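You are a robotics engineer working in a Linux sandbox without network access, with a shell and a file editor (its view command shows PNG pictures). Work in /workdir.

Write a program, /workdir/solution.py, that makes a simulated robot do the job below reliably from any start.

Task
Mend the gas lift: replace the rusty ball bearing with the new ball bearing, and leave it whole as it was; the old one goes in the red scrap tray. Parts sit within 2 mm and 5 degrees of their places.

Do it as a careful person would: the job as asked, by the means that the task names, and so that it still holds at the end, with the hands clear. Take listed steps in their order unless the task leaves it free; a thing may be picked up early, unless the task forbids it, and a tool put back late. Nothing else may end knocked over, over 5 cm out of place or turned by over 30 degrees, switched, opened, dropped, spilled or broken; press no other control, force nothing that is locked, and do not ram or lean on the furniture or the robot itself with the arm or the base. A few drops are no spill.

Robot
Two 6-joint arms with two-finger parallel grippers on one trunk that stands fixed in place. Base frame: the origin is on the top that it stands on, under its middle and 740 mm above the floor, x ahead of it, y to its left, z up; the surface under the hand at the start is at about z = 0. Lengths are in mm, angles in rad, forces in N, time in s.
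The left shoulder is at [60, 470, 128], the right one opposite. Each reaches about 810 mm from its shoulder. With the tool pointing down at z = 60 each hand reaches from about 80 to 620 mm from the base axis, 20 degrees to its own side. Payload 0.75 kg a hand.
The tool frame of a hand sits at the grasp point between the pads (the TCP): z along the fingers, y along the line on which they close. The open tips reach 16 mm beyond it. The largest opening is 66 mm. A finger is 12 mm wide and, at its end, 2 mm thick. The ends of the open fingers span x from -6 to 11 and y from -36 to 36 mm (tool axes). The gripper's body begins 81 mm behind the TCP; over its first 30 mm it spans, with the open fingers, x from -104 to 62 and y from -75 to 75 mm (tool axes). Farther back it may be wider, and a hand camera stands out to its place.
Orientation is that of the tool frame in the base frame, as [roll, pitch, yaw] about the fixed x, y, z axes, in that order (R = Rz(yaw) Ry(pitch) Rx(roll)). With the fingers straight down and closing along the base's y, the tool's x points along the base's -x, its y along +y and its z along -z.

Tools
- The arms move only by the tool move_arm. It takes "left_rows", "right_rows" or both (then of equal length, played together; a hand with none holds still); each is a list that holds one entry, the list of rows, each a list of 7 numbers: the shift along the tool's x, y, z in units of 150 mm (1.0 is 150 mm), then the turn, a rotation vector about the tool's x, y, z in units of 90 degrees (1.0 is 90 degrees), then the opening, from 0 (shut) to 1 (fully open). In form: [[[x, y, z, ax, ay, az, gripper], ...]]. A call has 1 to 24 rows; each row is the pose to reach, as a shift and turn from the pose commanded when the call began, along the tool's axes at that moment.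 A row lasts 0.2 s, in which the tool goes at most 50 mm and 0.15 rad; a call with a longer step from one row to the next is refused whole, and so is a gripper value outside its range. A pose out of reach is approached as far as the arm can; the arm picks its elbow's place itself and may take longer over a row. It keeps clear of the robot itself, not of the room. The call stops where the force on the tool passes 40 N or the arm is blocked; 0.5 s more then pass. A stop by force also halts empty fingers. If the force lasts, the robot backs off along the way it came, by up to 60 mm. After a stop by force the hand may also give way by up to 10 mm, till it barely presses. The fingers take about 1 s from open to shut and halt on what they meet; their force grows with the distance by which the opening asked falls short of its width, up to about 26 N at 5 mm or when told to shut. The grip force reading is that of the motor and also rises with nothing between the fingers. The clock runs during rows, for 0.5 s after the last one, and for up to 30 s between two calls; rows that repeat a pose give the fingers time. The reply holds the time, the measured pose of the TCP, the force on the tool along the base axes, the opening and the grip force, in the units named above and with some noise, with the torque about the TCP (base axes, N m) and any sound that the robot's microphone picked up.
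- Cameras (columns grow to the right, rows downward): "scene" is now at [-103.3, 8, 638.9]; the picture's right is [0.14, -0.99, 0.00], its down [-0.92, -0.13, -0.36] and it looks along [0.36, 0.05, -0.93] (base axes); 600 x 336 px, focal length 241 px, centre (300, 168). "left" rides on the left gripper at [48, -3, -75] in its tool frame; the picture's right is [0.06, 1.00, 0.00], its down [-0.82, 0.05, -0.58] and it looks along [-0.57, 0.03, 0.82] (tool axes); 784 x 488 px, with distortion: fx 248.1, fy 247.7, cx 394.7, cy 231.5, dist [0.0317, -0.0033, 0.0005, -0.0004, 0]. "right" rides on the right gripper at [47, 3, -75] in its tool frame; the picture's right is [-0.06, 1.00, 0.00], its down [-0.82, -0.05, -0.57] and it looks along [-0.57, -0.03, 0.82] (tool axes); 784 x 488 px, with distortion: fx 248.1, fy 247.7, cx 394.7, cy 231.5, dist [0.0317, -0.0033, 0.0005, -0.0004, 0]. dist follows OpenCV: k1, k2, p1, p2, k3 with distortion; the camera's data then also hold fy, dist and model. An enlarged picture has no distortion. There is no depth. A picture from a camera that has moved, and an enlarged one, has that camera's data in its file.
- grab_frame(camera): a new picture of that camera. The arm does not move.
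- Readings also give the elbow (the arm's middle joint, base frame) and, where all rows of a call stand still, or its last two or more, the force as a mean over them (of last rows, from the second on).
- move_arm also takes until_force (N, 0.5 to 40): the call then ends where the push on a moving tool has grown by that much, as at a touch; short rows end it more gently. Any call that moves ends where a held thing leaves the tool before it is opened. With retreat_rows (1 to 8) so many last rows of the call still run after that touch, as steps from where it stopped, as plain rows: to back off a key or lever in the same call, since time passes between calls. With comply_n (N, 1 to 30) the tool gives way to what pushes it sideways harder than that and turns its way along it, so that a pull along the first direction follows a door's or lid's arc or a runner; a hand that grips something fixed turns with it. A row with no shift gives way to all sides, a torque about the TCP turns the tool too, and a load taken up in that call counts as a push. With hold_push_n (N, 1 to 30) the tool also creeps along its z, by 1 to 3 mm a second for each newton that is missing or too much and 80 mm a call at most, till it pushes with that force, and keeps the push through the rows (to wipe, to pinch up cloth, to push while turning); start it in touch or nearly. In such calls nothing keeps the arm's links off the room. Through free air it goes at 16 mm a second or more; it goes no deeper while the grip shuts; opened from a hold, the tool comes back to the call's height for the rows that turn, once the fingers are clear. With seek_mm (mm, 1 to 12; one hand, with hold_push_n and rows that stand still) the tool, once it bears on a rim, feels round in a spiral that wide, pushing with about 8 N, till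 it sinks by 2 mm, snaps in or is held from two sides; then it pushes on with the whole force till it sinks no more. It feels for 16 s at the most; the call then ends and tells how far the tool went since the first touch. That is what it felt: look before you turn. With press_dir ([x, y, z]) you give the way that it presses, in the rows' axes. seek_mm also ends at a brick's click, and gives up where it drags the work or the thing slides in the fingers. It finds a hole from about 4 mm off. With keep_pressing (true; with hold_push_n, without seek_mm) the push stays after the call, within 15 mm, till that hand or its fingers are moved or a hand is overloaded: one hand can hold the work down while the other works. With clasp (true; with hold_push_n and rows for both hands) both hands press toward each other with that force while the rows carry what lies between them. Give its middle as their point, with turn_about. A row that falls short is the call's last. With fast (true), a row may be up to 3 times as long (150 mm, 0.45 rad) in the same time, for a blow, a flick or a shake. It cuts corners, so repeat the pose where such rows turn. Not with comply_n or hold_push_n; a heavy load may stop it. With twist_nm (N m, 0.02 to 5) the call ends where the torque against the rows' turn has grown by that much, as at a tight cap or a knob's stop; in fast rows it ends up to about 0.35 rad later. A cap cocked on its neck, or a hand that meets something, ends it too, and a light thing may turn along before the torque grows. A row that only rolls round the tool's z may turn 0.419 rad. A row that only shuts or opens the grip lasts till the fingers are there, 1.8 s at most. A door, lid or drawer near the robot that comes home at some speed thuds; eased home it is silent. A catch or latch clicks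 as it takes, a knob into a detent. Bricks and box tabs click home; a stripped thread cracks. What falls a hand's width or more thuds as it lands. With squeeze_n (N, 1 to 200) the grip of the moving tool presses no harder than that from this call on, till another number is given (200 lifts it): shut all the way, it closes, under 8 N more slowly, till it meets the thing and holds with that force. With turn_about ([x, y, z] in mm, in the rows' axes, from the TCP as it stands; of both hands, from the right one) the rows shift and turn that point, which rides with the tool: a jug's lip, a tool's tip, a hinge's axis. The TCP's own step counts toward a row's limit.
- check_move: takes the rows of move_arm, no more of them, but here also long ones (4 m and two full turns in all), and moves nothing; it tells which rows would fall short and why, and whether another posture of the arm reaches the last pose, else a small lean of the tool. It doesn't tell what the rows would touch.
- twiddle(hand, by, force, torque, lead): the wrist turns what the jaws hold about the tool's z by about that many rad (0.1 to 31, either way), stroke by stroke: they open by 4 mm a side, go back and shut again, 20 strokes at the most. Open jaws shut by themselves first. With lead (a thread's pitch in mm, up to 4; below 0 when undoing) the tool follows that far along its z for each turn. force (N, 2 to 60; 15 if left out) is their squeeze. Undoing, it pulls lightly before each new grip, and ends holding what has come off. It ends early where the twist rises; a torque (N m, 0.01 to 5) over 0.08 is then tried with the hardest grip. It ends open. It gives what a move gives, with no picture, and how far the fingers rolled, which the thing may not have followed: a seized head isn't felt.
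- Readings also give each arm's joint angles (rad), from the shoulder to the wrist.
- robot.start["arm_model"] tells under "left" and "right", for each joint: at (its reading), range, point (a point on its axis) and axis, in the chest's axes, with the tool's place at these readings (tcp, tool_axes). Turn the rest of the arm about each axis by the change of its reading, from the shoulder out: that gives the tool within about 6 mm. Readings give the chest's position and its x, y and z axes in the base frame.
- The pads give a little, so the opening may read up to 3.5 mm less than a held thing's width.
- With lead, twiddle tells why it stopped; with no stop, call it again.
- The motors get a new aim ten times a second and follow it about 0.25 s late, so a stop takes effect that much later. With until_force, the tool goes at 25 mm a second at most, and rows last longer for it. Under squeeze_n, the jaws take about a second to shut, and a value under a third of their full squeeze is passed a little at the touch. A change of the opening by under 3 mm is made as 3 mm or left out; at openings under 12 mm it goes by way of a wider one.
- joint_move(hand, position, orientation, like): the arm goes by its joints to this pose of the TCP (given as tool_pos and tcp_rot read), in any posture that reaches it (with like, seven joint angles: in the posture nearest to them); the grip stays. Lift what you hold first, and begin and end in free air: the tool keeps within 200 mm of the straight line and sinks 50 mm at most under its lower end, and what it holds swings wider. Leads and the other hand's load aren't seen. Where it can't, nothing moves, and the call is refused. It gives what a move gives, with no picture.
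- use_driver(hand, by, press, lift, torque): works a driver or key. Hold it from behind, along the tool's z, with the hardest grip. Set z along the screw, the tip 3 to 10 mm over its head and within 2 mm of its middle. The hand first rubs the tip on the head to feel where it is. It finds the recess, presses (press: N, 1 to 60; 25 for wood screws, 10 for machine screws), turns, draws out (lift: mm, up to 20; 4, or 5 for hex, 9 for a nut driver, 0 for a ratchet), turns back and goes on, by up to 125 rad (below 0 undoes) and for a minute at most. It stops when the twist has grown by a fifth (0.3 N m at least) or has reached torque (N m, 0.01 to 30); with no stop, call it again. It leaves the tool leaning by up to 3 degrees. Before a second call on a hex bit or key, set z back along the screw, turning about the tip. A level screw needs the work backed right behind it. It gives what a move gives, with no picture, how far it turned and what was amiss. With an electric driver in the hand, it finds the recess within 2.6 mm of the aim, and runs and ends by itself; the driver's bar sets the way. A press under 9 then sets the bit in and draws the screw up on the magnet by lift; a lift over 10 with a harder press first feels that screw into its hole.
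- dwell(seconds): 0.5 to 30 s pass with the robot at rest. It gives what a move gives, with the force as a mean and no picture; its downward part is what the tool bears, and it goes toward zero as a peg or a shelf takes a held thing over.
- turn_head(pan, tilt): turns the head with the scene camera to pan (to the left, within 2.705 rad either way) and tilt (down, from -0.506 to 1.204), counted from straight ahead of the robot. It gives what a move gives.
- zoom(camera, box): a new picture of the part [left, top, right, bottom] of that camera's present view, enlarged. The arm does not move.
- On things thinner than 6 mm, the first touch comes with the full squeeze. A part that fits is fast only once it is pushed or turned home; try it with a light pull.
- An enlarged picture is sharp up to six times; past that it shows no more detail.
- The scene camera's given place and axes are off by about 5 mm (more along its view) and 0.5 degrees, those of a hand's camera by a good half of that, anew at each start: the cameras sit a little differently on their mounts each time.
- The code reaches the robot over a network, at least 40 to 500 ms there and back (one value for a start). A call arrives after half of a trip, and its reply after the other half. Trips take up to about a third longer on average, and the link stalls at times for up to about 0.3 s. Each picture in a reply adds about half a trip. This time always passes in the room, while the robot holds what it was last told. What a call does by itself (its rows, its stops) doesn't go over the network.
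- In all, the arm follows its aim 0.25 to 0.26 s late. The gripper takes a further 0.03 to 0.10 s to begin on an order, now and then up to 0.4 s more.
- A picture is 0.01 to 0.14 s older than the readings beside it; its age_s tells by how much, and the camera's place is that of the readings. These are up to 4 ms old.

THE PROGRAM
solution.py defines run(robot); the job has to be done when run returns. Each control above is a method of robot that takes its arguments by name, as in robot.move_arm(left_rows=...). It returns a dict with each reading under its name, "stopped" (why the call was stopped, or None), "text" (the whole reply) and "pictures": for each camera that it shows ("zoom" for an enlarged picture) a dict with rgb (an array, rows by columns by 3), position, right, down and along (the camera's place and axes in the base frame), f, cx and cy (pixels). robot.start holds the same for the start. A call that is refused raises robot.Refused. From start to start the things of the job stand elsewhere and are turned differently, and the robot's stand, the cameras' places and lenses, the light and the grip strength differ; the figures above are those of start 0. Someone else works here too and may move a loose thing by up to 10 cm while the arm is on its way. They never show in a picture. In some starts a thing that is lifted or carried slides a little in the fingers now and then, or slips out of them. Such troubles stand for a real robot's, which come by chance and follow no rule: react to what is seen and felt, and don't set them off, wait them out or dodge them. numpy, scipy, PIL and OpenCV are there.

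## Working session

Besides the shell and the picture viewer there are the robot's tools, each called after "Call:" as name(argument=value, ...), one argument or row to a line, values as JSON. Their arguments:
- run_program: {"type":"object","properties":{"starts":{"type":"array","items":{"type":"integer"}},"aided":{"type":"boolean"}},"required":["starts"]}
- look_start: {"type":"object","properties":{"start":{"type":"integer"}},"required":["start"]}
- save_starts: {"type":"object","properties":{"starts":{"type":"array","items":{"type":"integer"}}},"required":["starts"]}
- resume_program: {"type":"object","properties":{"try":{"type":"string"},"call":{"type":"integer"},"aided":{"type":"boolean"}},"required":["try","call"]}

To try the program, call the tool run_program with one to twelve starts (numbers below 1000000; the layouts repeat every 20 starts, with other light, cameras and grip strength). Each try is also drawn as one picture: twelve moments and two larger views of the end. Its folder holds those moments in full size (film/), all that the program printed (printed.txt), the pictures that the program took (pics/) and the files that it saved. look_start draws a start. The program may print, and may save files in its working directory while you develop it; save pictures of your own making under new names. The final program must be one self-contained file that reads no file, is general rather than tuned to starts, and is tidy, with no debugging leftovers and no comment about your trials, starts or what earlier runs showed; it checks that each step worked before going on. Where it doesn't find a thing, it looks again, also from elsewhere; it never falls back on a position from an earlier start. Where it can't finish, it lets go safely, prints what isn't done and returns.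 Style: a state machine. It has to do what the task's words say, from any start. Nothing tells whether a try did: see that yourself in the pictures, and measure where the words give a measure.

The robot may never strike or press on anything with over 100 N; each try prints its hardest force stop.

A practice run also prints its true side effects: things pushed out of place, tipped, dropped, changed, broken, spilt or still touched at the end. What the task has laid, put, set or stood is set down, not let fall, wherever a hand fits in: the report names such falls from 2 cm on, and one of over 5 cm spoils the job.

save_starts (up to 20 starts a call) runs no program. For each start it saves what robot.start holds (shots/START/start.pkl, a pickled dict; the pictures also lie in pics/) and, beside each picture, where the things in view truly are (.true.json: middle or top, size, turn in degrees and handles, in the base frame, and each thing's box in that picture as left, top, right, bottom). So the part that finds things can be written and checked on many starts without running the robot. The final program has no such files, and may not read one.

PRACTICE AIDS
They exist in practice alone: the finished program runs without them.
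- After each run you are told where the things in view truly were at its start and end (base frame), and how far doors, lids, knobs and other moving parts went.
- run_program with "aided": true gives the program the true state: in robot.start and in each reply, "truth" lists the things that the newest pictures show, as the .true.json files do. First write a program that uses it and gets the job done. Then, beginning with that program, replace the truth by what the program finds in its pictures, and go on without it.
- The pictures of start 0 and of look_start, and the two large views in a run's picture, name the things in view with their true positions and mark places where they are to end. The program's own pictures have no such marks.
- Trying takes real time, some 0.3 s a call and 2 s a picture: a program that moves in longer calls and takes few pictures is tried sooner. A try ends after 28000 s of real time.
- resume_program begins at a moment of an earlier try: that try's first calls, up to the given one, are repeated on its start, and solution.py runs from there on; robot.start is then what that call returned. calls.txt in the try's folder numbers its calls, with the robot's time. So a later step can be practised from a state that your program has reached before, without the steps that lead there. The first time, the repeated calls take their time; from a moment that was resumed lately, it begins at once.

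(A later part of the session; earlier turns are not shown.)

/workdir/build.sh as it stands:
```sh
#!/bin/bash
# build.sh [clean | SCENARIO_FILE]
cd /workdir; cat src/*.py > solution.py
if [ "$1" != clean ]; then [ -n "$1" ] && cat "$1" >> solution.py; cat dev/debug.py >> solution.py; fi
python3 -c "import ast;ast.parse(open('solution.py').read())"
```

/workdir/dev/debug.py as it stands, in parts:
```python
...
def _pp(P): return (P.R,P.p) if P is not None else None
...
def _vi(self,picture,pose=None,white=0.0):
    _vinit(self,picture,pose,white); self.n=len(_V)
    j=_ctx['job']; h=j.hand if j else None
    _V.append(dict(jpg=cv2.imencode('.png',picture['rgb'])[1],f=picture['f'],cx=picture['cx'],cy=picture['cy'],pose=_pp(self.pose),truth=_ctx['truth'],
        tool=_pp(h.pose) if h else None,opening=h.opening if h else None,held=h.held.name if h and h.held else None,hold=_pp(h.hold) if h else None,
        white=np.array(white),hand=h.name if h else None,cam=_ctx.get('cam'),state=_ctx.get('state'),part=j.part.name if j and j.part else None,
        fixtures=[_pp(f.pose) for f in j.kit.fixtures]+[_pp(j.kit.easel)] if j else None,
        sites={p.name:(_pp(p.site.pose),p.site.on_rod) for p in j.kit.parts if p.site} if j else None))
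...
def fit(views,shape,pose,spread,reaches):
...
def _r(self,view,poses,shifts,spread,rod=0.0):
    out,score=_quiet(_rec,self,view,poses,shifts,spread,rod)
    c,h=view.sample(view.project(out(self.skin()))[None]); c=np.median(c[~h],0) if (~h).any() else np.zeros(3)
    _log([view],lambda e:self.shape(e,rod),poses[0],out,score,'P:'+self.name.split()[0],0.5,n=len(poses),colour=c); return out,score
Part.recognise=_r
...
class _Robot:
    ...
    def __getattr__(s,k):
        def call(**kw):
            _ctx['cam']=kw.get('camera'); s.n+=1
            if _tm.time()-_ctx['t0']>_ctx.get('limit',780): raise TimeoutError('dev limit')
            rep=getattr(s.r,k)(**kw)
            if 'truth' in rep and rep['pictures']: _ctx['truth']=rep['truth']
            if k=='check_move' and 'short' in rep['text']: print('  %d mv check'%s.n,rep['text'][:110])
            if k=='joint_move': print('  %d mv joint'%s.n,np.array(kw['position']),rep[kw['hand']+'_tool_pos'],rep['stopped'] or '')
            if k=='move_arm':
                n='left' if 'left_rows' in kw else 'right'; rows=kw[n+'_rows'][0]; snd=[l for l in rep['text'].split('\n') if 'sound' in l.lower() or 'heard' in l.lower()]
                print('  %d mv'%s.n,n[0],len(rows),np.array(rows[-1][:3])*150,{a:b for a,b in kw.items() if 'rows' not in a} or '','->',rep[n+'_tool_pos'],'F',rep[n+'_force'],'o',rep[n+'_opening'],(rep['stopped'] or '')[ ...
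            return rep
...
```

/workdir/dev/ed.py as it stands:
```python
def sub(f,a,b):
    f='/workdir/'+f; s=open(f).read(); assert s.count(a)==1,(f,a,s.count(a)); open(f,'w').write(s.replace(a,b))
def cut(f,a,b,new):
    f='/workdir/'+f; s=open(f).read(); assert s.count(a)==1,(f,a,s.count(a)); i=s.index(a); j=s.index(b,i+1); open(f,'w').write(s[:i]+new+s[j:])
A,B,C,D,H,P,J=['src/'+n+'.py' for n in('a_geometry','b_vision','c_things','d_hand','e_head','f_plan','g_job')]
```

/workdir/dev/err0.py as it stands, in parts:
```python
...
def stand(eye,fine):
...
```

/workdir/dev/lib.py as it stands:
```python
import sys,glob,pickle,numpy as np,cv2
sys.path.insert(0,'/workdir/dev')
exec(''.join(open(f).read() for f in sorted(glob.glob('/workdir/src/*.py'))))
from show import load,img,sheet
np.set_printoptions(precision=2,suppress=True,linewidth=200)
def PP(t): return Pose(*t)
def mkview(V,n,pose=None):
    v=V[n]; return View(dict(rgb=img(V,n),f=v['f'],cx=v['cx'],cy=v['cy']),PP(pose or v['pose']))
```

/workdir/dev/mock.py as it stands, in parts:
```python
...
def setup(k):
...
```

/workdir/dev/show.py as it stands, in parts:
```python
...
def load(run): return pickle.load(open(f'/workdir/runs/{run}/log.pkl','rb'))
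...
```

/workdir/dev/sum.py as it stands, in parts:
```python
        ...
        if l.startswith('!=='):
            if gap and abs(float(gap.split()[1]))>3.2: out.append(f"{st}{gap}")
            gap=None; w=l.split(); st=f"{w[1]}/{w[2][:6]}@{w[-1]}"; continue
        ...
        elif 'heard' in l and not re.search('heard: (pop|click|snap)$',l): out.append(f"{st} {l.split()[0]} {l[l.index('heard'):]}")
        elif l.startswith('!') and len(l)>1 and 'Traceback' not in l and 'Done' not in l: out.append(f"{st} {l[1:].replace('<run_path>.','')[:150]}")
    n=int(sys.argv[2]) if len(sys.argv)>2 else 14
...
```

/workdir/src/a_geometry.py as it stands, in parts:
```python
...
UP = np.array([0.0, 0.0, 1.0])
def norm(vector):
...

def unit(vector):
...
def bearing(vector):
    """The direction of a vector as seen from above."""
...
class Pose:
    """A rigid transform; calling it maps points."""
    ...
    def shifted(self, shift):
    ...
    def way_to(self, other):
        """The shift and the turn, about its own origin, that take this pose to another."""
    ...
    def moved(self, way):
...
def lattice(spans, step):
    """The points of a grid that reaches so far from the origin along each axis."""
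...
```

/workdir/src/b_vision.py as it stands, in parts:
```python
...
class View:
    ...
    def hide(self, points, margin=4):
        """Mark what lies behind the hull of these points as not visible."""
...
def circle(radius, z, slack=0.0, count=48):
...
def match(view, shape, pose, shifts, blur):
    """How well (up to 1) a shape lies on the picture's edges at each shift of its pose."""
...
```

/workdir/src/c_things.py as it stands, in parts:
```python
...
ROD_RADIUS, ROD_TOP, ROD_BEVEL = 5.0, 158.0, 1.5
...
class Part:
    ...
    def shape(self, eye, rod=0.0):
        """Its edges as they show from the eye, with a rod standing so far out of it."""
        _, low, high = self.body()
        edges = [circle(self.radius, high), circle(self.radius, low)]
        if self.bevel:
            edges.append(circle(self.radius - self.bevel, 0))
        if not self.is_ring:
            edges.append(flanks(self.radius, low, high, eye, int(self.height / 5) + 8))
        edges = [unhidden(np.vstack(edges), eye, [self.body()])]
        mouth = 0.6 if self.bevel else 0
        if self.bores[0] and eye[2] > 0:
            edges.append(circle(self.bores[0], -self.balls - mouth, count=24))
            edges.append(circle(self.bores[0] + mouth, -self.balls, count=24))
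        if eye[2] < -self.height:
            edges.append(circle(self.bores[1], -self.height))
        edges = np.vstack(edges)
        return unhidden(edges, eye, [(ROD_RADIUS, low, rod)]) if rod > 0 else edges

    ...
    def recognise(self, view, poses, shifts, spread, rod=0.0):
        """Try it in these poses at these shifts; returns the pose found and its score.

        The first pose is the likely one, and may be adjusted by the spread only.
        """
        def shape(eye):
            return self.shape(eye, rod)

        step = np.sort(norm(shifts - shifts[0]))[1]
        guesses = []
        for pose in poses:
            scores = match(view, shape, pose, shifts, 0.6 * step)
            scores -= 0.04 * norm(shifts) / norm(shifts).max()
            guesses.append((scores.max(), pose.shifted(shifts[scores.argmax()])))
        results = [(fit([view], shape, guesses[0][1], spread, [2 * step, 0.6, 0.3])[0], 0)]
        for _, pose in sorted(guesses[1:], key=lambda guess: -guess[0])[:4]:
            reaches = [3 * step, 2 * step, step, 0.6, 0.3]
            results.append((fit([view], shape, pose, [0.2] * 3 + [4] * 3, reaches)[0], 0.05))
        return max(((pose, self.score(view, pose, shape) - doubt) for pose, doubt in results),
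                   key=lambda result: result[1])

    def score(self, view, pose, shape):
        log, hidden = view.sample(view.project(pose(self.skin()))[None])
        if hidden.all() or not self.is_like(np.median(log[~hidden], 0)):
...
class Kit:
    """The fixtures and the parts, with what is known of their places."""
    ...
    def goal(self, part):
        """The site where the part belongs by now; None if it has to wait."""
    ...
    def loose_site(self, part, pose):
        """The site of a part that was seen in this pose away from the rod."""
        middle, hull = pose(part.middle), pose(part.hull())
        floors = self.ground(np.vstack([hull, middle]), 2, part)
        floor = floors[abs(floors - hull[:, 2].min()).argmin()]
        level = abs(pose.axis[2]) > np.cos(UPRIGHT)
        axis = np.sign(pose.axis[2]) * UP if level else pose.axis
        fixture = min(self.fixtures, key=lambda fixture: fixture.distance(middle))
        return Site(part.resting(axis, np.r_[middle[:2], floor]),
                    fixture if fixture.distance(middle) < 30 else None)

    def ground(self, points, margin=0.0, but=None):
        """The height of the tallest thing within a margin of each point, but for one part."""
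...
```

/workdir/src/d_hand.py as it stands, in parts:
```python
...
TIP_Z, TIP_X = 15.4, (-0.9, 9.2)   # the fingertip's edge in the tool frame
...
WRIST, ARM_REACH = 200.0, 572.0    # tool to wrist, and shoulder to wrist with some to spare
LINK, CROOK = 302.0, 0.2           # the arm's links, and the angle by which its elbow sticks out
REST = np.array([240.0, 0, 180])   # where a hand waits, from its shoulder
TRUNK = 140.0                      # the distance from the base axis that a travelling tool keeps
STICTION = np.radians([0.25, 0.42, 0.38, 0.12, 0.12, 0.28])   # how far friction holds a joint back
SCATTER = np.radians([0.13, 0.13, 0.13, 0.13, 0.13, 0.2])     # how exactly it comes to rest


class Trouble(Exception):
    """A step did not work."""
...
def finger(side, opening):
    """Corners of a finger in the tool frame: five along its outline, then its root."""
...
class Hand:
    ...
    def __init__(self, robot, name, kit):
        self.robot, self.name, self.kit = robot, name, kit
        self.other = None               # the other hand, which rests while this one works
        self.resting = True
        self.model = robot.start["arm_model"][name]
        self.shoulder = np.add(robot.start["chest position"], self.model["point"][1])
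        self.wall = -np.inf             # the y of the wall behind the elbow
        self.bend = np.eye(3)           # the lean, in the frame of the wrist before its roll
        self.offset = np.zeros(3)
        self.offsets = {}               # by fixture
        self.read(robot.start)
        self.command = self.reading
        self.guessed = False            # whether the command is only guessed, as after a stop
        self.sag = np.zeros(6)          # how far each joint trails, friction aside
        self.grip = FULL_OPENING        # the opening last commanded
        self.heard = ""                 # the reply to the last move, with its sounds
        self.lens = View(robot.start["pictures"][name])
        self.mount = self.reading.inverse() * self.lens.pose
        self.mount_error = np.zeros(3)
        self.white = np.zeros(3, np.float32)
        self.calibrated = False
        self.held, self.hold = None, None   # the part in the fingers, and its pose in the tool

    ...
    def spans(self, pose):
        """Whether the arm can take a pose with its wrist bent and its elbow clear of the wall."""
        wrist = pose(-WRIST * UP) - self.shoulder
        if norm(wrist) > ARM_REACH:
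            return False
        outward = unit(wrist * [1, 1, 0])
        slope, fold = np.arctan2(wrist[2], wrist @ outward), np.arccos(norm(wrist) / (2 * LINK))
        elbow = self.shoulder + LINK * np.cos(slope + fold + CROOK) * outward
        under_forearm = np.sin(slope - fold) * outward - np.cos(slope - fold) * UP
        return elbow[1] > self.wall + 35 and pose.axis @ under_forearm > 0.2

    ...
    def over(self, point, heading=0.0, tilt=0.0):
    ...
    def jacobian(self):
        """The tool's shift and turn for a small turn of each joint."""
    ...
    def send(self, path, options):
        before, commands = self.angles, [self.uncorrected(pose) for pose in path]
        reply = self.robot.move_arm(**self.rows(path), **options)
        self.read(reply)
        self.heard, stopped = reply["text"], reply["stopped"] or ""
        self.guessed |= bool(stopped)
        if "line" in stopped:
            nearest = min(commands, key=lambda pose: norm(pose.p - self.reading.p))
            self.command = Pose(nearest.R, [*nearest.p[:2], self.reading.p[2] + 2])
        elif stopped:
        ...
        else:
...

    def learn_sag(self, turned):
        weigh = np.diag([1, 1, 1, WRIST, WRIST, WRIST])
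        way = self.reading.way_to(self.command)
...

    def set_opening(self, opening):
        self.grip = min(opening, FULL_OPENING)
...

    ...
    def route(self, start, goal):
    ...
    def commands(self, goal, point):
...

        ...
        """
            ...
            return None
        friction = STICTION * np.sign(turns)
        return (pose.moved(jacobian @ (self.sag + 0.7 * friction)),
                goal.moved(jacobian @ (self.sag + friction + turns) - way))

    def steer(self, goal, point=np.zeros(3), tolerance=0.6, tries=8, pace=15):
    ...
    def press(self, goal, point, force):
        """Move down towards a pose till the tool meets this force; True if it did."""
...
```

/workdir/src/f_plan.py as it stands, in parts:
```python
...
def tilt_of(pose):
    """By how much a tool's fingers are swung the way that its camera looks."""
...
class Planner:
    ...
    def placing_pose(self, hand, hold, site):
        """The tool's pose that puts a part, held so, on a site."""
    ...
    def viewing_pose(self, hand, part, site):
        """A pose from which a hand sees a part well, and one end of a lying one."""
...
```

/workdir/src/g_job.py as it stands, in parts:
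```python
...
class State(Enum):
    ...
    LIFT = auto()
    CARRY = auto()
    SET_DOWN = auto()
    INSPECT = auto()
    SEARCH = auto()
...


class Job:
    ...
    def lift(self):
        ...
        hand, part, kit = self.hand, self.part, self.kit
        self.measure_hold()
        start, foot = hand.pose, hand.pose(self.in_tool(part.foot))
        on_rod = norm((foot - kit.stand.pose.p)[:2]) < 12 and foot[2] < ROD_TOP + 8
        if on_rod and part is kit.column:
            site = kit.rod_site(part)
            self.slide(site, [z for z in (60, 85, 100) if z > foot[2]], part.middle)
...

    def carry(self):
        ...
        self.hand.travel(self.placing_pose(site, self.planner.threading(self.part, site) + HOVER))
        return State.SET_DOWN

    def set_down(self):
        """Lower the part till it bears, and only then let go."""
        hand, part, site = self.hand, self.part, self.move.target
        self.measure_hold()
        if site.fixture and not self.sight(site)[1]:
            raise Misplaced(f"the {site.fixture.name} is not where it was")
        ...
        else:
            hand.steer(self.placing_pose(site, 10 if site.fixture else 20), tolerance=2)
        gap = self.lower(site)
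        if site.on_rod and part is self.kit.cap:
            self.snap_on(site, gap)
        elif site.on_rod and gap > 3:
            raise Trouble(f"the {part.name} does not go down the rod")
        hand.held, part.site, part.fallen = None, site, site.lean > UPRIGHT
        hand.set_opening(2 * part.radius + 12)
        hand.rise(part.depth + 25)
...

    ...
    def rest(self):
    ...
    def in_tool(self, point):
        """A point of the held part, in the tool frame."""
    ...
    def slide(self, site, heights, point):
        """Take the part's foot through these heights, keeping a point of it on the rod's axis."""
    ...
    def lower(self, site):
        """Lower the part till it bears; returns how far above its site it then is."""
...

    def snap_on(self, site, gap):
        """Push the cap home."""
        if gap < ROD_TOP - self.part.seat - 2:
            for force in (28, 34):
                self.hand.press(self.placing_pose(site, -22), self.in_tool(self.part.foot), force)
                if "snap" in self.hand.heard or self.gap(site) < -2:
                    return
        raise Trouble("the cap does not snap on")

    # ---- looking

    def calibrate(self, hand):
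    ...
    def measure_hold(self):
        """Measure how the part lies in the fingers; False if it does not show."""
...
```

View /workdir/m.png

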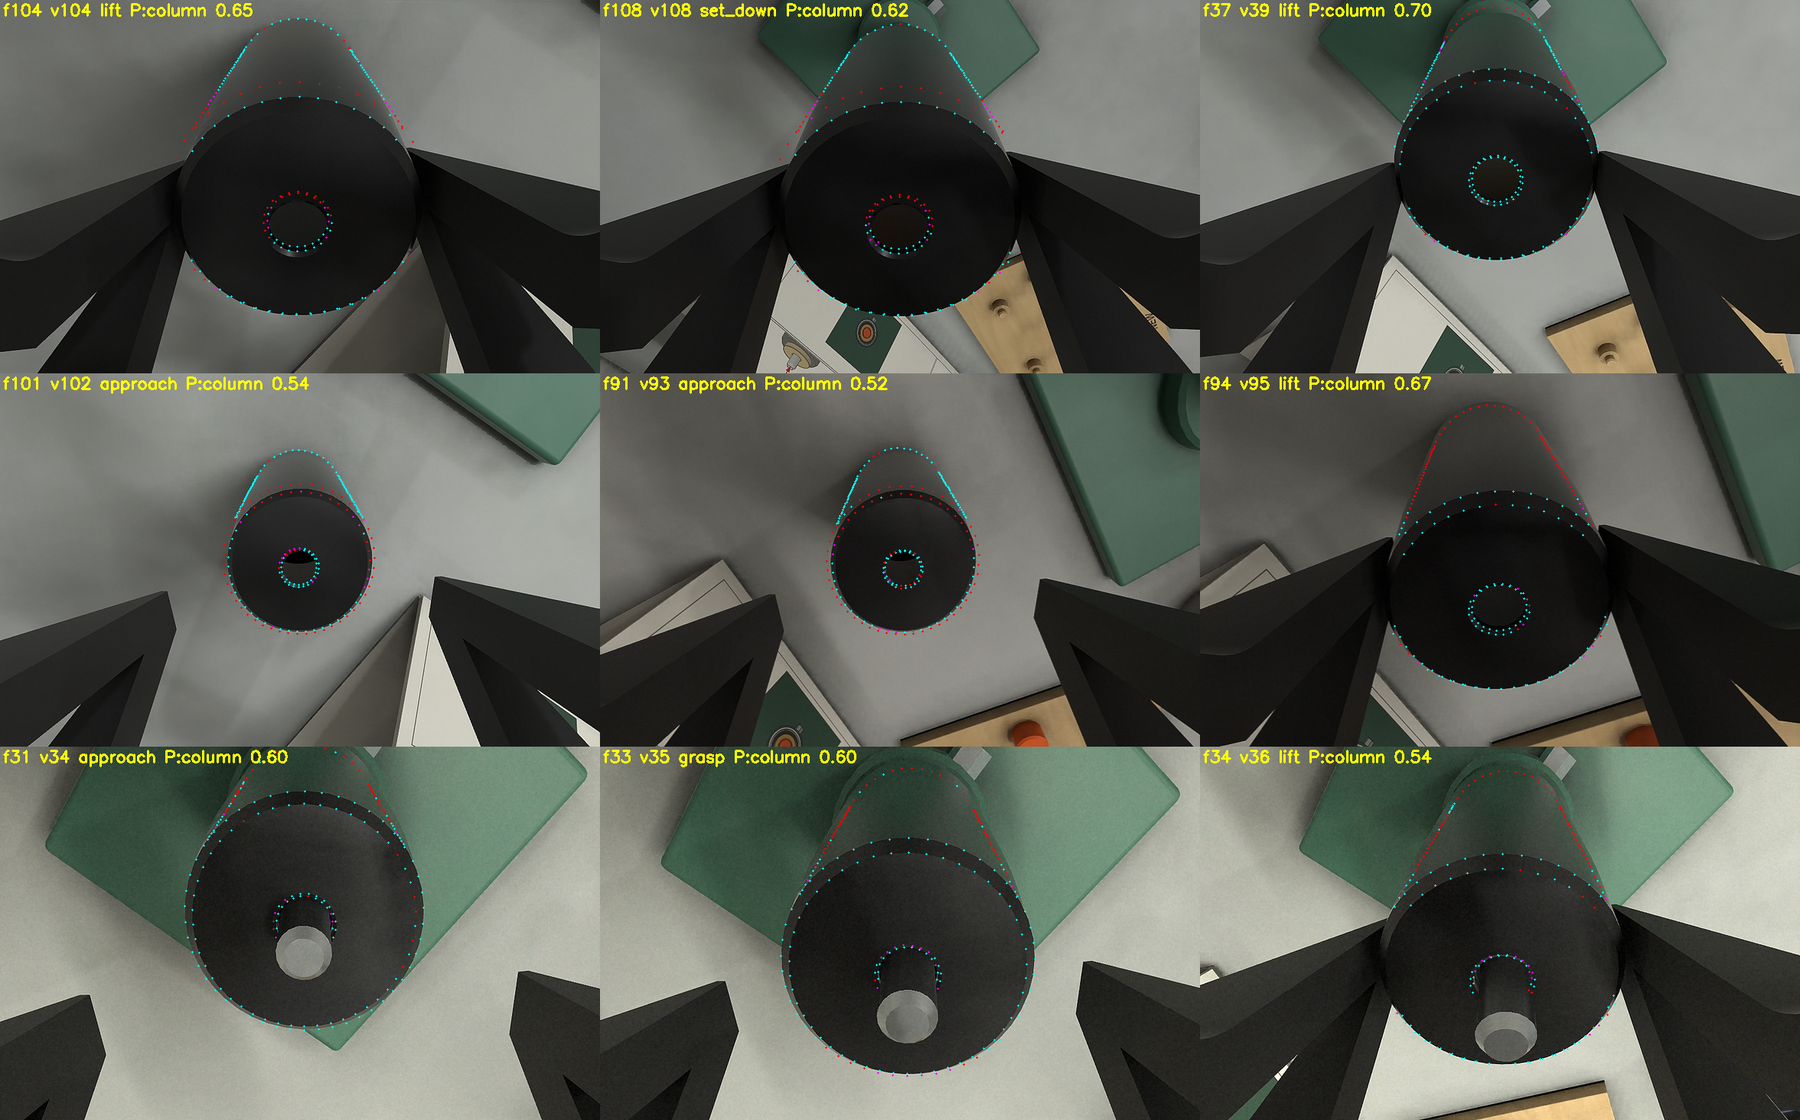

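```bash
cd /workdir/dev && cat > t.py <<'E'
from ed import *
sub('dev/debug.py',"n=len(poses),colour=c)","n=len(poses),colour=c,args=([_pp(p) for p in poses],shifts.astype(np.float16),spread,rod),mask=cv2.imencode('.png',view.hidden.astype(np.uint8))[1])")
cut(C,"        step = np.sort(norm(shifts - shifts[0]))[1]","        return max(((pose",'''        step = np.sort(norm(shifts - shifts[0]))[1]
        guesses = []
        for pose in poses:
            scores = match(view, shape, pose, shifts, 0.6 * step)
            scores -= 0.04 * norm(shifts) / norm(shifts).max()
            for _ in range(1 if guesses[2:] else 3):
                best = shifts[scores.argmax()]
                guesses.append((scores.max(), pose.shifted(best)))
                scores[norm(shifts - best) < 2 + step] = -1
        results = [(fit([view], shape, pose, spread, [2 * step, 0.6, 0.3])[0], 0.01 * rank)
                   for rank, (_, pose) in enumerate(guesses[:3])]
        for _, pose in sorted(guesses[3:], key=lambda guess: -guess[0])[:4]:
            reaches = [3 * step, 2 * step, step, 0.6, 0.3]
            results.append((fit([view], shape, pose, [0.2] * 3 + [4] * 3, reaches)[0], 0.05))
''')
E
python3 t.py; cat > bench.py <<'E'
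from lib import *
import time
kit=Kit(); part=kit.column
rows=[]
for run in (0,6,9,10,15,17):
    L,V=load(f'020_start{run}'); out=[]
    for k,l in enumerate(L):
        if l['name']!='P:column' or l['n']>1: continue
        n=l['ov'][0][0]; v=V[n]; view=mkview(V,n,l['ov'][0][5]); view.log-=v['white']
        hold=l['state'] in('lift','set_down'); tool=Pose() if hold else PP(v['tool'])
        p0=PP(l['pose0']); stand=PP(v['fixtures'][0])
        world=PP(v['tool'])*p0 if hold else p0
        rod=(158-world.p[2])*(norm((world.p-stand.p)[:2])<5)
        for side in(-1,1): view.hide(tool(finger(side,v['opening'])))
        if hold:
            if rod<5 and l['state']!='lift': continue
            args=(lattice((3,1,4),.5),[.02,.04,.01,1,1,1])
        elif l['state']=='grasp': args=(lattice((4,4,0),.5),[1e-4]*3+[1,1,.5 if rod>0 else 2])
        elif rod>0: continue
        else: s=part.radius/18; args=(lattice((12,12,8),(s,s,4)),[1e-4]*3+[1,1,2])
        p,sc=part.recognise(view,[p0],*args,rod)
        d=p.p-l['pose'][1]
        out.append(f"{k}{l['state'][0]} {l['share']:.2f}>{sc:.2f}"+(f" {d.round(1)}" if norm(d)>1 else ''))
    print(run,' | '.join(out).replace('0.','.'))
E
python3 bench.py
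```

```text
0 32g .65>.67 | 33l .61>.61 | 36l .66>.66 | 38i .65>.65 | 91a .52>.61 [ .7  2.  -5.6] | 93g .51>.51 | 94l .67>.67
6 32g .63>.63 | 33l .59>.70 [ .5  .3 -1. ] | 37l .72>.72 | 39i .59>.59 | 93a .64>.64 | 94g .67>.67 | 95l .63>.65 [ 2.6 -.1 -2.2]
9 30g .70>.65 | 31l .67>.71 | 34l .73>.73 | 36i .57>.64 [ .6  1.1 -2.6] | 90a .65>.65 | 91g .64>.64 | 92l .75>.75
10 32a .48>.23 [ .5  2.9 69. ] | 33g .60>.61 | 34l .54>.54 | 38l .60>.60 | 40i .61>.61 | 101a .65>.65 | 102g .63>.63 | 103l .64>.64
15 32g .74>.67 | 33l .71>.72 [ .6 -.4 -1.1] | 36l .33>.34 [ 2.2 -.4  3.1] | 39i .55>.59 [ .2 -1.5  1.1] | 101a .54>.58 [ .9  .  -2.1] | 103g .67>.67 | 104l .65>.65 | 111l .54>.58 [ .7  .  -1. ] | 115l .63>.64 [-3.2 -.2  2.8] | 117i .60>.65 [ 1.5  1.5 -4.4] | 119a .60>.60 | 120g .62>.62 | 121l .67>.71 [-2.9 -.1  2.5]
17 32g .62>.63 | 33l .62>.62 | 36l .62>.62 | 38i .53>.64 [ 2.  -.1 -3.4] | 92a .67>.67 | 93g .66>.66 | 94l .68>.68 | 104i .56>.19 [-6.6 -7.1 5.5]
```

```bash
cd /workdir/dev && cat > t.py <<'E'
from ed import *
sub(C,"edges.append(circle(self.radius - self.bevel, 0))","edges.append(circle(self.radius - self.bevel, 0, count=16))")
sub(C,"edges = [circle(self.radius, high), circle(self.radius, low)]","edges = [circle(self.radius, high, count=64), circle(self.radius, low)]")
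sub(C,"int(self.height / 5) + 8)","int(self.height / 12) + 6)")
E
python3 t.py; sed -i 's/if norm(d)>1 else/if norm(d)>1.5 else/' bench.py; python3 bench.py;  grep -A32 'lift column call 96' ../runs/020_start15/log.txt | sed 's/  */ /g' | cut -c1-130 | head -16
```

```text
0 32g .65>.68 | 33l .61>.62 | 36l .66>.71 | 38i .65>.64 | 91a .52>.65 [ .7  2.  -5.9] | 93g .51>.46 [1.5 1.6 .2] | 94l .67>.67
6 32g .63>.65 | 33l .59>.67 | 37l .72>.70 | 39i .59>.70 [ 1.3  1.4 -3.9] | 93a .64>.67 | 94g .67>.69 | 95l .63>.66
9 30g .70>.69 | 31l .67>.74 | 34l .73>.61 | 36i .57>.69 [ .6  1.1 -2.9] | 90a .65>.70 | 91g .64>.66 | 92l .75>.72
10 32a .48>.22 [ .6  3.  68.9] | 33g .60>.63 | 34l .54>.71 | 38l .60>.58 | 40i .61>.64 | 101a .65>.70 | 102g .63>.65 | 103l .64>.64
15 32g .74>.71 | 33l .71>.77 | 36l .33>.27 [ 2.6 -.3  2.3] | 39i .55>.71 [ 1.1 -.1 -3.1] | 101a .54>.71 [ 1.7  1.4 -5.8] | 103g .67>.68 | 104l .65>.68 [-2.8 -.1  2.4] | 111l .54>.49 [-2.6  .4  3.4] | 115l .63>.64 [-3.2 -.2  2.8] | 117i .60>.70 [ 1.5  1.5 -4.8] | 119a .60>.70 [ 1.3  1.5 -4.3] | 120g .62>.56 | 121l .67>.74 [-2.9 -.1  2.5]
17 32g .62>.67 | 33l .62>.74 [-1.  -.   1.2] | 36l .62>.55 | 38i .53>.68 [ 2.1 -.1 -3.7] | 92a .67>.71 | 93g .66>.69 | 94l .68>.74 | 104i .56>.13 [-8.5 -7.2 52. ]
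== lift column call 96
 fit#33 P:column [36] share 0.71 moved [0.4 0.19 0. ] [-0.1 0.34 -0. ] at [ 4. 0.19 -8.57] lean 180 n 1 col [-0. 0.01]
 98 mv r 3 [ -1.99 -1.77 -28.22] -> [222.2, -240.9, 156.8] F [-0.3, -0.1, -0.2] o 47.3 
 99 mv r 2 [ 1.81 -0.81 0.63] -> [222.1, -240.7, 157.0] F [-1.4, -1.1, 0.4] o 47.3 
 100 mv r 2 [-0. 0.17 -1.21] -> [221.7, -240.4, 158.6] F [0.6, 2.7, -2.9] o 47.3 
 miss [ 0.45 -0.66 0.06] 3
 101 mv r 3 [ -1.87 -1.47 -26.85] -> [223.2, -240.2, 182.3] F [-0.5, -0.3, -6.5] o 47.3 
 102 mv r 2 [2.65 1.05 0.78] -> [222.7, -240.8, 183.0] F [0.9, -0.2, -6.0] o 47.3 
 miss [-0.48 0.23 0.62] 3
 103 mv r 3 [ -1.83 -0.28 -17.28] -> [222.1, -240.6, 199.2] F [1.3, -0.7, -5.5] o 47.3 
 miss [-0.02 -0.41 -0.54] 3
 fit#34 stand [37] share 1.00 moved [ 0. 0.16 -0.09] [ 0.02 0.06 -0.01] at [ 213.5 -248.12 -0.09]
 fit#35 stand_shape [37, 38] share 1.00 moved [0.04 0.01 0.05] [-0.02 -0.03 0.01] at [ 213.53 -248.27 0.05]
 fit#36 P:column [39] share 0.33 moved [-0.14 0.23 -1.18] [0.49 0.49 0. ] at [ 3.86 0.42 -9.75] lean 180 n 1 col [0.03 0.05]
 fit#37 P:column [39] share 0.70 moved [ 0.48 -0.21 20.94] [-0.26 2.03 -0.01] at [ 4.48 -0.02 12.37] lean 178 n 7 col [0.01 0.02]
 107 mv r 3 [ -0.63 -0.88 -20.68] -> [222.5, -240.1, 217.8] F [-0.4, 1.0, -6.0] o 47.3 
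```

```bash
cd /workdir/dev && cat > t.py <<'E'
from mock import *
r,j,kit=setup(0); h=j.hands[0]
start=j.planner.viewing_pose(h,kit.cap,kit.cap.site); goal=h.over(h.shoulder+REST)
def el(pose):
    wrist = pose(-WRIST * UP) - h.shoulder; outward = unit(wrist * [1, 1, 0])
    slope, fold = np.arctan2(wrist[2], wrist @ outward), np.arccos(norm(wrist) / (2 * LINK))
    return h.shoulder[1] + LINK * np.cos(slope + fold + CROOK) * outward[1]-h.wall, np.degrees(bearing(outward))
for p in h.route(start,goal): print(p.p.round(),'%.0f'%np.degrees(tilt_of(p)),'%.0f %.0f'%el(p))
E
python3 t.py; grep -c . ../runs/020_start0/calls.txt; cat > t.py <<'E'
import pickle,numpy as np
np.set_printoptions(precision=2,suppress=True,linewidth=200)
for run in (0,6,9,10,15,17):
    F=[f for f in pickle.load(open(f'/workdir/runs/020_start{run}/fric.pkl','rb')) if f[0]=='right' and not f[1] and f[2]!='column']
    q=np.array([f[4] for f in F])[:,[0,1,3,4,5,6]]; t=np.degrees([f[5] for f in F]); lag=np.degrees([f[6] for f in F]); J=np.array([f[8] for f in F])
    r=np.linalg.norm(J[:,:2,0],axis=1)
    out=[]
    for k in range(6):
        m=abs(t[:,k])>.3
        if m.sum()<12: continue
        x=(r[m]-350)/100; s=np.sign(t[m,k]); A=np.c_[np.ones(m.sum()),x,s,s*x]
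        c=np.linalg.lstsq(A,lag[m,k],rcond=None)[0]; out.append(f"j{k} {c} sd{np.std(lag[m,k]-A@c):.2f}")
    print(run,' '.join(out).replace('0.','.').replace('  ',' '))
E
python3 t.py
```

```text
[  27. -159.  225.] -0 103 96
[  43. -177.  230.] -0 83 93
[  59. -196.  235.] -0 65 90
[  75. -214.  240.] -0 48 87
[  91. -232.  245.] -3 43 83
[ 107. -251.  250.] -6 40 78
[ 123. -269.  255.] -8 40 73
[ 139. -287.  259.] -11 43 67
[ 155. -305.  264.] -8 35 60
[ 171. -324.  269.] -9 41 53
[ 188. -342.  274.] -3 39 45
[ 204. -360.  279.] -0 51 37
[ 220. -378.  284.] -0 71 30
[ 236. -397.  289.] -0 92 23
[ 252. -415.  294.] -0 111 16
[ 268. -433.  298.] -0 128 10
[ 284. -452.  303.] -0 142 5
[ 300. -470.  308.] -0 152 0
467
0 j0 [-.1  .02 .17 -.01] sd.16 j1 [-.81 -.34 .48 .23] sd.17 j2 [-.51 .11 .51 .01] sd.34 j3 [ .09 .05 .04 -.01] sd.31 j4 [-.07 -.07 .12 -.02] sd.31 j5 [-.03 .03 .2 -.04] sd.28
6 j0 [-.09 .06 .33 .03] sd.29 j1 [-.86 -.35 .59 .21] sd.21 j2 [-.47 .06 .42 -.01] sd.22 j3 [ .27 -.02 .09 -.02] sd.36 j4 [-.04 -.01 .1 -.01] sd.18 j5 [-.16 -.  .12 .03] sd.31
9 j0 [-.1  .04 .17 .03] sd.19 j1 [-.67 -.38 .5  .23] sd.25 j2 [-.51 .02 .45 . ] sd.35 j3 [ .12 .05 -.02 .02] sd.19 j4 [-.05 -.02 .15 -.02] sd.23 j5 [-.19 -.01 .18 -. ] sd.27
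10 j0 [-.  -.03 .29 . ] sd.16 j1 [-.76 -.38 .55 .17] sd.27 j2 [-.51 .06 .53 -.04] sd.33 j3 [ .04 .03 -.03 -.01] sd.27 j4 [-.07 -.02 .14 -.04] sd.23 j5 [-.02 -.05 .15 .02] sd.22
15 j0 [ .12 .05 .34 -.21] sd.19 j1 [-.63 -.34 .54 .18] sd.26 j2 [-.6 -.02 .55 -.02] sd.50 j3 [ .2 -.02 .03 -.04] sd.39 j4 [-.07 .01 .18 -.02] sd.31 j5 [-.16 -.09 .06 .06] sd.38
17 j0 [-.18 -.12 .48 .06] sd.19 j1 [-.76 -.34 .56 .19] sd.23 j2 [-.49 .07 .52 .02] sd.31 j3 [.23 .15 .11 .09] sd.38 j4 [-.08 -.01 .15 -.02] sd.24 j5 [-.14 .  .12 .03] sd.27
```

```bash
cd /workdir/dev && cat > t.py <<'E'
import pickle,numpy as np
np.set_printoptions(precision=2,suppress=True,linewidth=200)
F=[f for run in (0,6,9,10,15,17) for f in pickle.load(open(f'/workdir/runs/020_start{run}/fric.pkl','rb')) if not f[1]]
t=np.degrees([f[5] for f in F]); lag=np.degrees([f[6] for f in F]); J=np.array([f[8] for f in F]); col=np.array([f[2]=='column' for f in F])*1.
sag=np.degrees([f[7] for f in F])
lever=J[:,2,:]/100   # tool's rise per joint turn
for k in (0,1,2,4):
  for lo,hi in((.3,1.5),(1.5,5),(5,200)):
    m=(abs(t[:,k])>lo)&(abs(t[:,k])<hi); s=np.sign(t[m,k]); x=lever[m,k]; w=lever[m,4]
    A=np.c_[np.ones(m.sum()),x,w,col[m]*x,s,s*x] if k in(1,2) else np.c_[np.ones(m.sum()),x,s] if k==4 else np.c_[np.ones(m.sum()),s]
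    c=np.linalg.lstsq(A,lag[m,k],rcond=None)[0]; print(k,lo,m.sum(),c,'sd %.2f'%np.std(lag[m,k]-A@c),'x',x.mean().round(1),x.std().round(1))
E
python3 t.py
```

```text
0 0.3 84 [-0.03  0.27] sd 0.23 x 0.0 0.0
0 1.5 22 [0.03 0.28] sd 0.19 x 0.0 0.0
0 5 139 [-0.07  0.3 ] sd 0.24 x 0.0 0.0
1 0.3 373 [ 0.36  0.33 -0.08  0.08 -0.   -0.16] sd 0.21 x -3.3 1.2
1 1.5 78 [ 0.64  0.36  0.08  0.1  -0.32 -0.22] sd 0.26 x -3.6 1.1
1 5 151 [ 0.51  0.34  0.07  0.07 -0.17 -0.19] sd 0.29 x -3.7 1.3
2 0.3 168 [ 0.69  0.39 -0.32  0.1   0.47  0.02] sd 0.36 x -2.9 0.2
2 1.5 264 [ 0.33  0.27 -0.51  0.1   0.56  0.01] sd 0.27 x -2.9 0.2
2 5 214 [ 1.15  0.59 -1.05  0.05  0.33 -0.05] sd 0.42 x -3.0 0.2
4 0.3 294 [-0.06  0.29  0.03] sd 0.24 x -0.1 0.2
4 1.5 281 [-0.03  0.1   0.18] sd 0.23 x -0.1 0.2
4 5 259 [-0.07  0.39  0.17] sd 0.23 x -0.0 0.2
```

```bash
cd /workdir/dev && cat > t.py <<'E'
from ed import *
sub(D,"""STICTION = np.radians([0.25, 0.42, 0.38, 0.12, 0.12, 0.28])   # how far friction holds a joint back
SCATTER = np.radians([0.13, 0.13, 0.13, 0.13, 0.13, 0.2])     # how exactly it comes to rest
""","""
# For each joint: how far friction holds it back, and how exactly it comes to rest. The arm's
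# weight adds to the shoulder's friction, and makes it droop, with each mm of the tool's reach.
STICTION = np.radians([0.28, 0.0, 0.48, 0.1, 0.14, 0.2])
SCATTER = np.radians([0.13, 0.13, 0.13, 0.13, 0.13, 0.2])
RUB = np.radians([0, 0.0017, 0, 0, 0, 0])
DROOP = np.radians([0, 0.0034, 0, 0, 0, 0])
""")
sub(D,"# how far each joint trails, friction aside","# how far each joint trails, friction and droop aside")
cut(D,"        weigh = np.diag([1, 1, 1, WRIST","    def set_opening",'''        jacobian, weigh = self.jacobian(), np.diag([1, 1, 1, WRIST, WRIST, WRIST])
        way = self.reading.way_to(self.command)
        lag = np.linalg.lstsq(weigh @ jacobian, weigh @ way, rcond=0.03)[0] - DROOP * jacobian[2]
        stiction = STICTION + RUB * abs(jacobian[2])
        slid = self.sag + 0.6 * (lag - stiction * np.sign(turned) - self.sag)
        self.sag = np.clip(np.where(abs(turned) > SCATTER, slid, self.sag),
                           lag - stiction - SCATTER, lag + stiction + SCATTER)

''')
sub(D,"""        friction = STICTION * np.sign(turns)
        return (pose.moved(jacobian @ (self.sag + 0.7 * friction)),
                goal.moved(jacobian @ (self.sag + friction + turns) - way))
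""","""        sag = self.sag + DROOP * jacobian[2]
        friction = (STICTION + RUB * abs(jacobian[2])) * np.sign(turns)
        return (pose.moved(jacobian @ (sag + 0.7 * friction)),
                goal.moved(jacobian @ (sag + friction + turns) - way))
""")
sub(D,"""        return elbow[1] > self.wall + 35 and""","""        bulk = abs(outward) @ [62, 10, 0]
        return elbow[1] - bulk > self.wall + 15 and""")
sub(C,"""        floors = self.ground(np.vstack([hull, middle]), 2, part)
""","""        floors = self.ground(np.linspace(middle, hull, 4).reshape(-1, 3), 1, part)
""")
sub(J,"    CARRY = auto()\n","    CARRY = auto()\n    LINE_UP = auto()\n")
sub(J,"""            self.measure_hold()
            self.slide(site, [z for z in (100""","""            self.measure_hold()
            if hand.hold.p[2] > TIP_Z - part.depth / 2:   # it has slid down: take it anew
                self.move.target = site
                return State.SET_DOWN
            self.slide(site, [z for z in (100""")
sub(J,'''        return State.SET_DOWN

    def set_down(self):
        """Lower the part till it bears, and only then let go."""
        hand, part, site = self.hand, self.part, self.move.target
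        self.measure_hold()
''','''        return State.LINE_UP

    def line_up(self):
        """Bring the part exactly over its site."""
        hand, site = self.hand, self.move.target
        self.measure_hold()
''')
sub(J,'''tolerance=2)
        gap = self.lower(site)
''','''tolerance=2)
        return State.SET_DOWN

    def set_down(self):
        """Lower the part till it bears, and only then let go."""
        hand, part, site = self.hand, self.part, self.move.target
        gap = self.lower(site)
''')
sub('dev/debug.py',"'limit',780","'limit',1100")
sub('dev/sum.py',"('lift','set_down')","('lift','set_down','line_up')")
sub('dev/sum.py',"abs(float(gap.split()[1]))>3.2","abs(float(gap.split()[1])+3*('retain' in st))>4.2")
E
python3 t.py;  timeout 500 python3 mock.py | sed 's/:r-0>bo//g; s/:r-0>st//g; s/col:r-0>\[[^]]*\]//' | grep 'r[-0-9]*[1-9/]\|FAIL'; cd ..; ./build.sh; f(){ grep -v 'mv check' runs/$1/log.txt | grep -m1 -B$3 -A$4 "$2" | sed 's/  */ /g; s/<run_path>.//' | cut -c1-190; echo; }; f 020_start9 'gap -6.7' 7 4
```

```text
0 ret bra  bri:r5>bo rus:r15>bo rus:l-0>sc new:r20>st bri:r5>st col bra:r5>st ret 28 0.6s
1 ret bra:r5>bo  bri rus:r10>bo rus:l-0>sc new:r20>st bri col bra:r5>st ret 26 0.6s
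2 ret bra  bri rus rus:l-0>sc new:r5>st bri col bra ret 22 0.6s
9 ret bra:r5>bo  bri:r5>bo rus:r10>bo rus:l-0>sc new:r20>st bri:r5>st col bra:r5>st ret 27 0.6s
10 ret bra  bri rus:r5/-59>bo rus:l-0>sc new:l-0>bo new:r-10/-120>st bri col:r-5>st bra ret 48 0.8s
13 ret bra  bri rus:r5>bo rus:l-0>sc new:r10>st bri col bra ret 23 0.6s
15 ret bra  bri rus:r5>bo rus:l-0>sc new:l-0>bo new:r-10/-120>st bri col bra ret 44 0.8s
 427 mv r 2 [ 1.78 1.32 -2.85] -> [191.5, -166.6, 181.2] F [1.4, 4.2, 1.5] o 20.5 
 miss [ 0.16 -0.24 0.41] 8
 gap 13.6 [-0.17 0.3 ]
 428 mv r 1 [ 0.48 -0.58 1.86] -> [190.9, -167.9, 179.4] F [2.0, 3.6, 2.4] o 20.5 
 429 mv r 7 [-0.33 1.55 24.82] {'until_force': 6} -> [191.1, -165.7, 167.6] F [0.3, 0.1, -3.8] o 20.5 (right hand): the force on the tool changed by as muc heard: snap
 gap -0.1 [-0.5 1.37]
 430 mv r 7 [-0.9 1.5 26.91] {'until_force': 28} -> [191.7, -164.0, 161.1] F [0.5, 1.3, -0.5] o 20.4 (right hand): the force on the tool changed by as muc
 gap -6.7 [0.27 3.52]
 431 mv r 1 [0. 0. 0.] -> [193.4, -164.6, 161.4] F [1.2, -0.2, -0.1] o 34.3 
 432 mv r 4 [ 1.9 -1.82 -43.09] -> [191.1, -167.3, 198.0] F [0.2, 0.5, -3.1] o 34.5 
 miss [2.3 2.7 1.4] 1
== inspect retaining call 432
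```

```bash
cd /workdir/dev && grep -h 'heard' ../runs/020*/log.txt | sed 's/.*until_force.: \([0-9]*\).*heard/\1 heard/; s/.* mv .*heard/heard/' | sort | uniq -c; cat > t.py <<'E'
from ed import *
cut(J,"    def snap_on(self","    # ---- looking",'''    def snap_on(self, site, gap):
        """Push the cap till it is heard to snap, or seen to be home after a hard push."""
        hand = self.hand
        for force in (26, 34):
            if "snap" in hand.heard or gap > ROD_TOP - self.part.seat - 2:
                break
            hand.press(self.placing_pose(site, -22), self.in_tool(self.part.foot), force)
        if "snap" not in hand.heard and not (self.measure_hold() and self.gap(site) < 1):
            raise Trouble("the cap does not snap on")

''')
sub(D,'''        self.heard, stopped = reply["text"], reply["stopped"] or ""
''','''        self.heard += reply["text"]
        stopped = reply["stopped"] or ""
''')
sub(D,"# the reply to the last move, with its sounds","# the replies to its moves, with their sounds")
sub(J,"        gap = self.lower(site)\n","        hand.heard = \"\"\n        gap = self.lower(site)\n")
E
python3 t.py; cd ..; ./build.sh
```

```text
      4 6 heard: snap
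      1 9 heard: snap
      6 heard: pop
```

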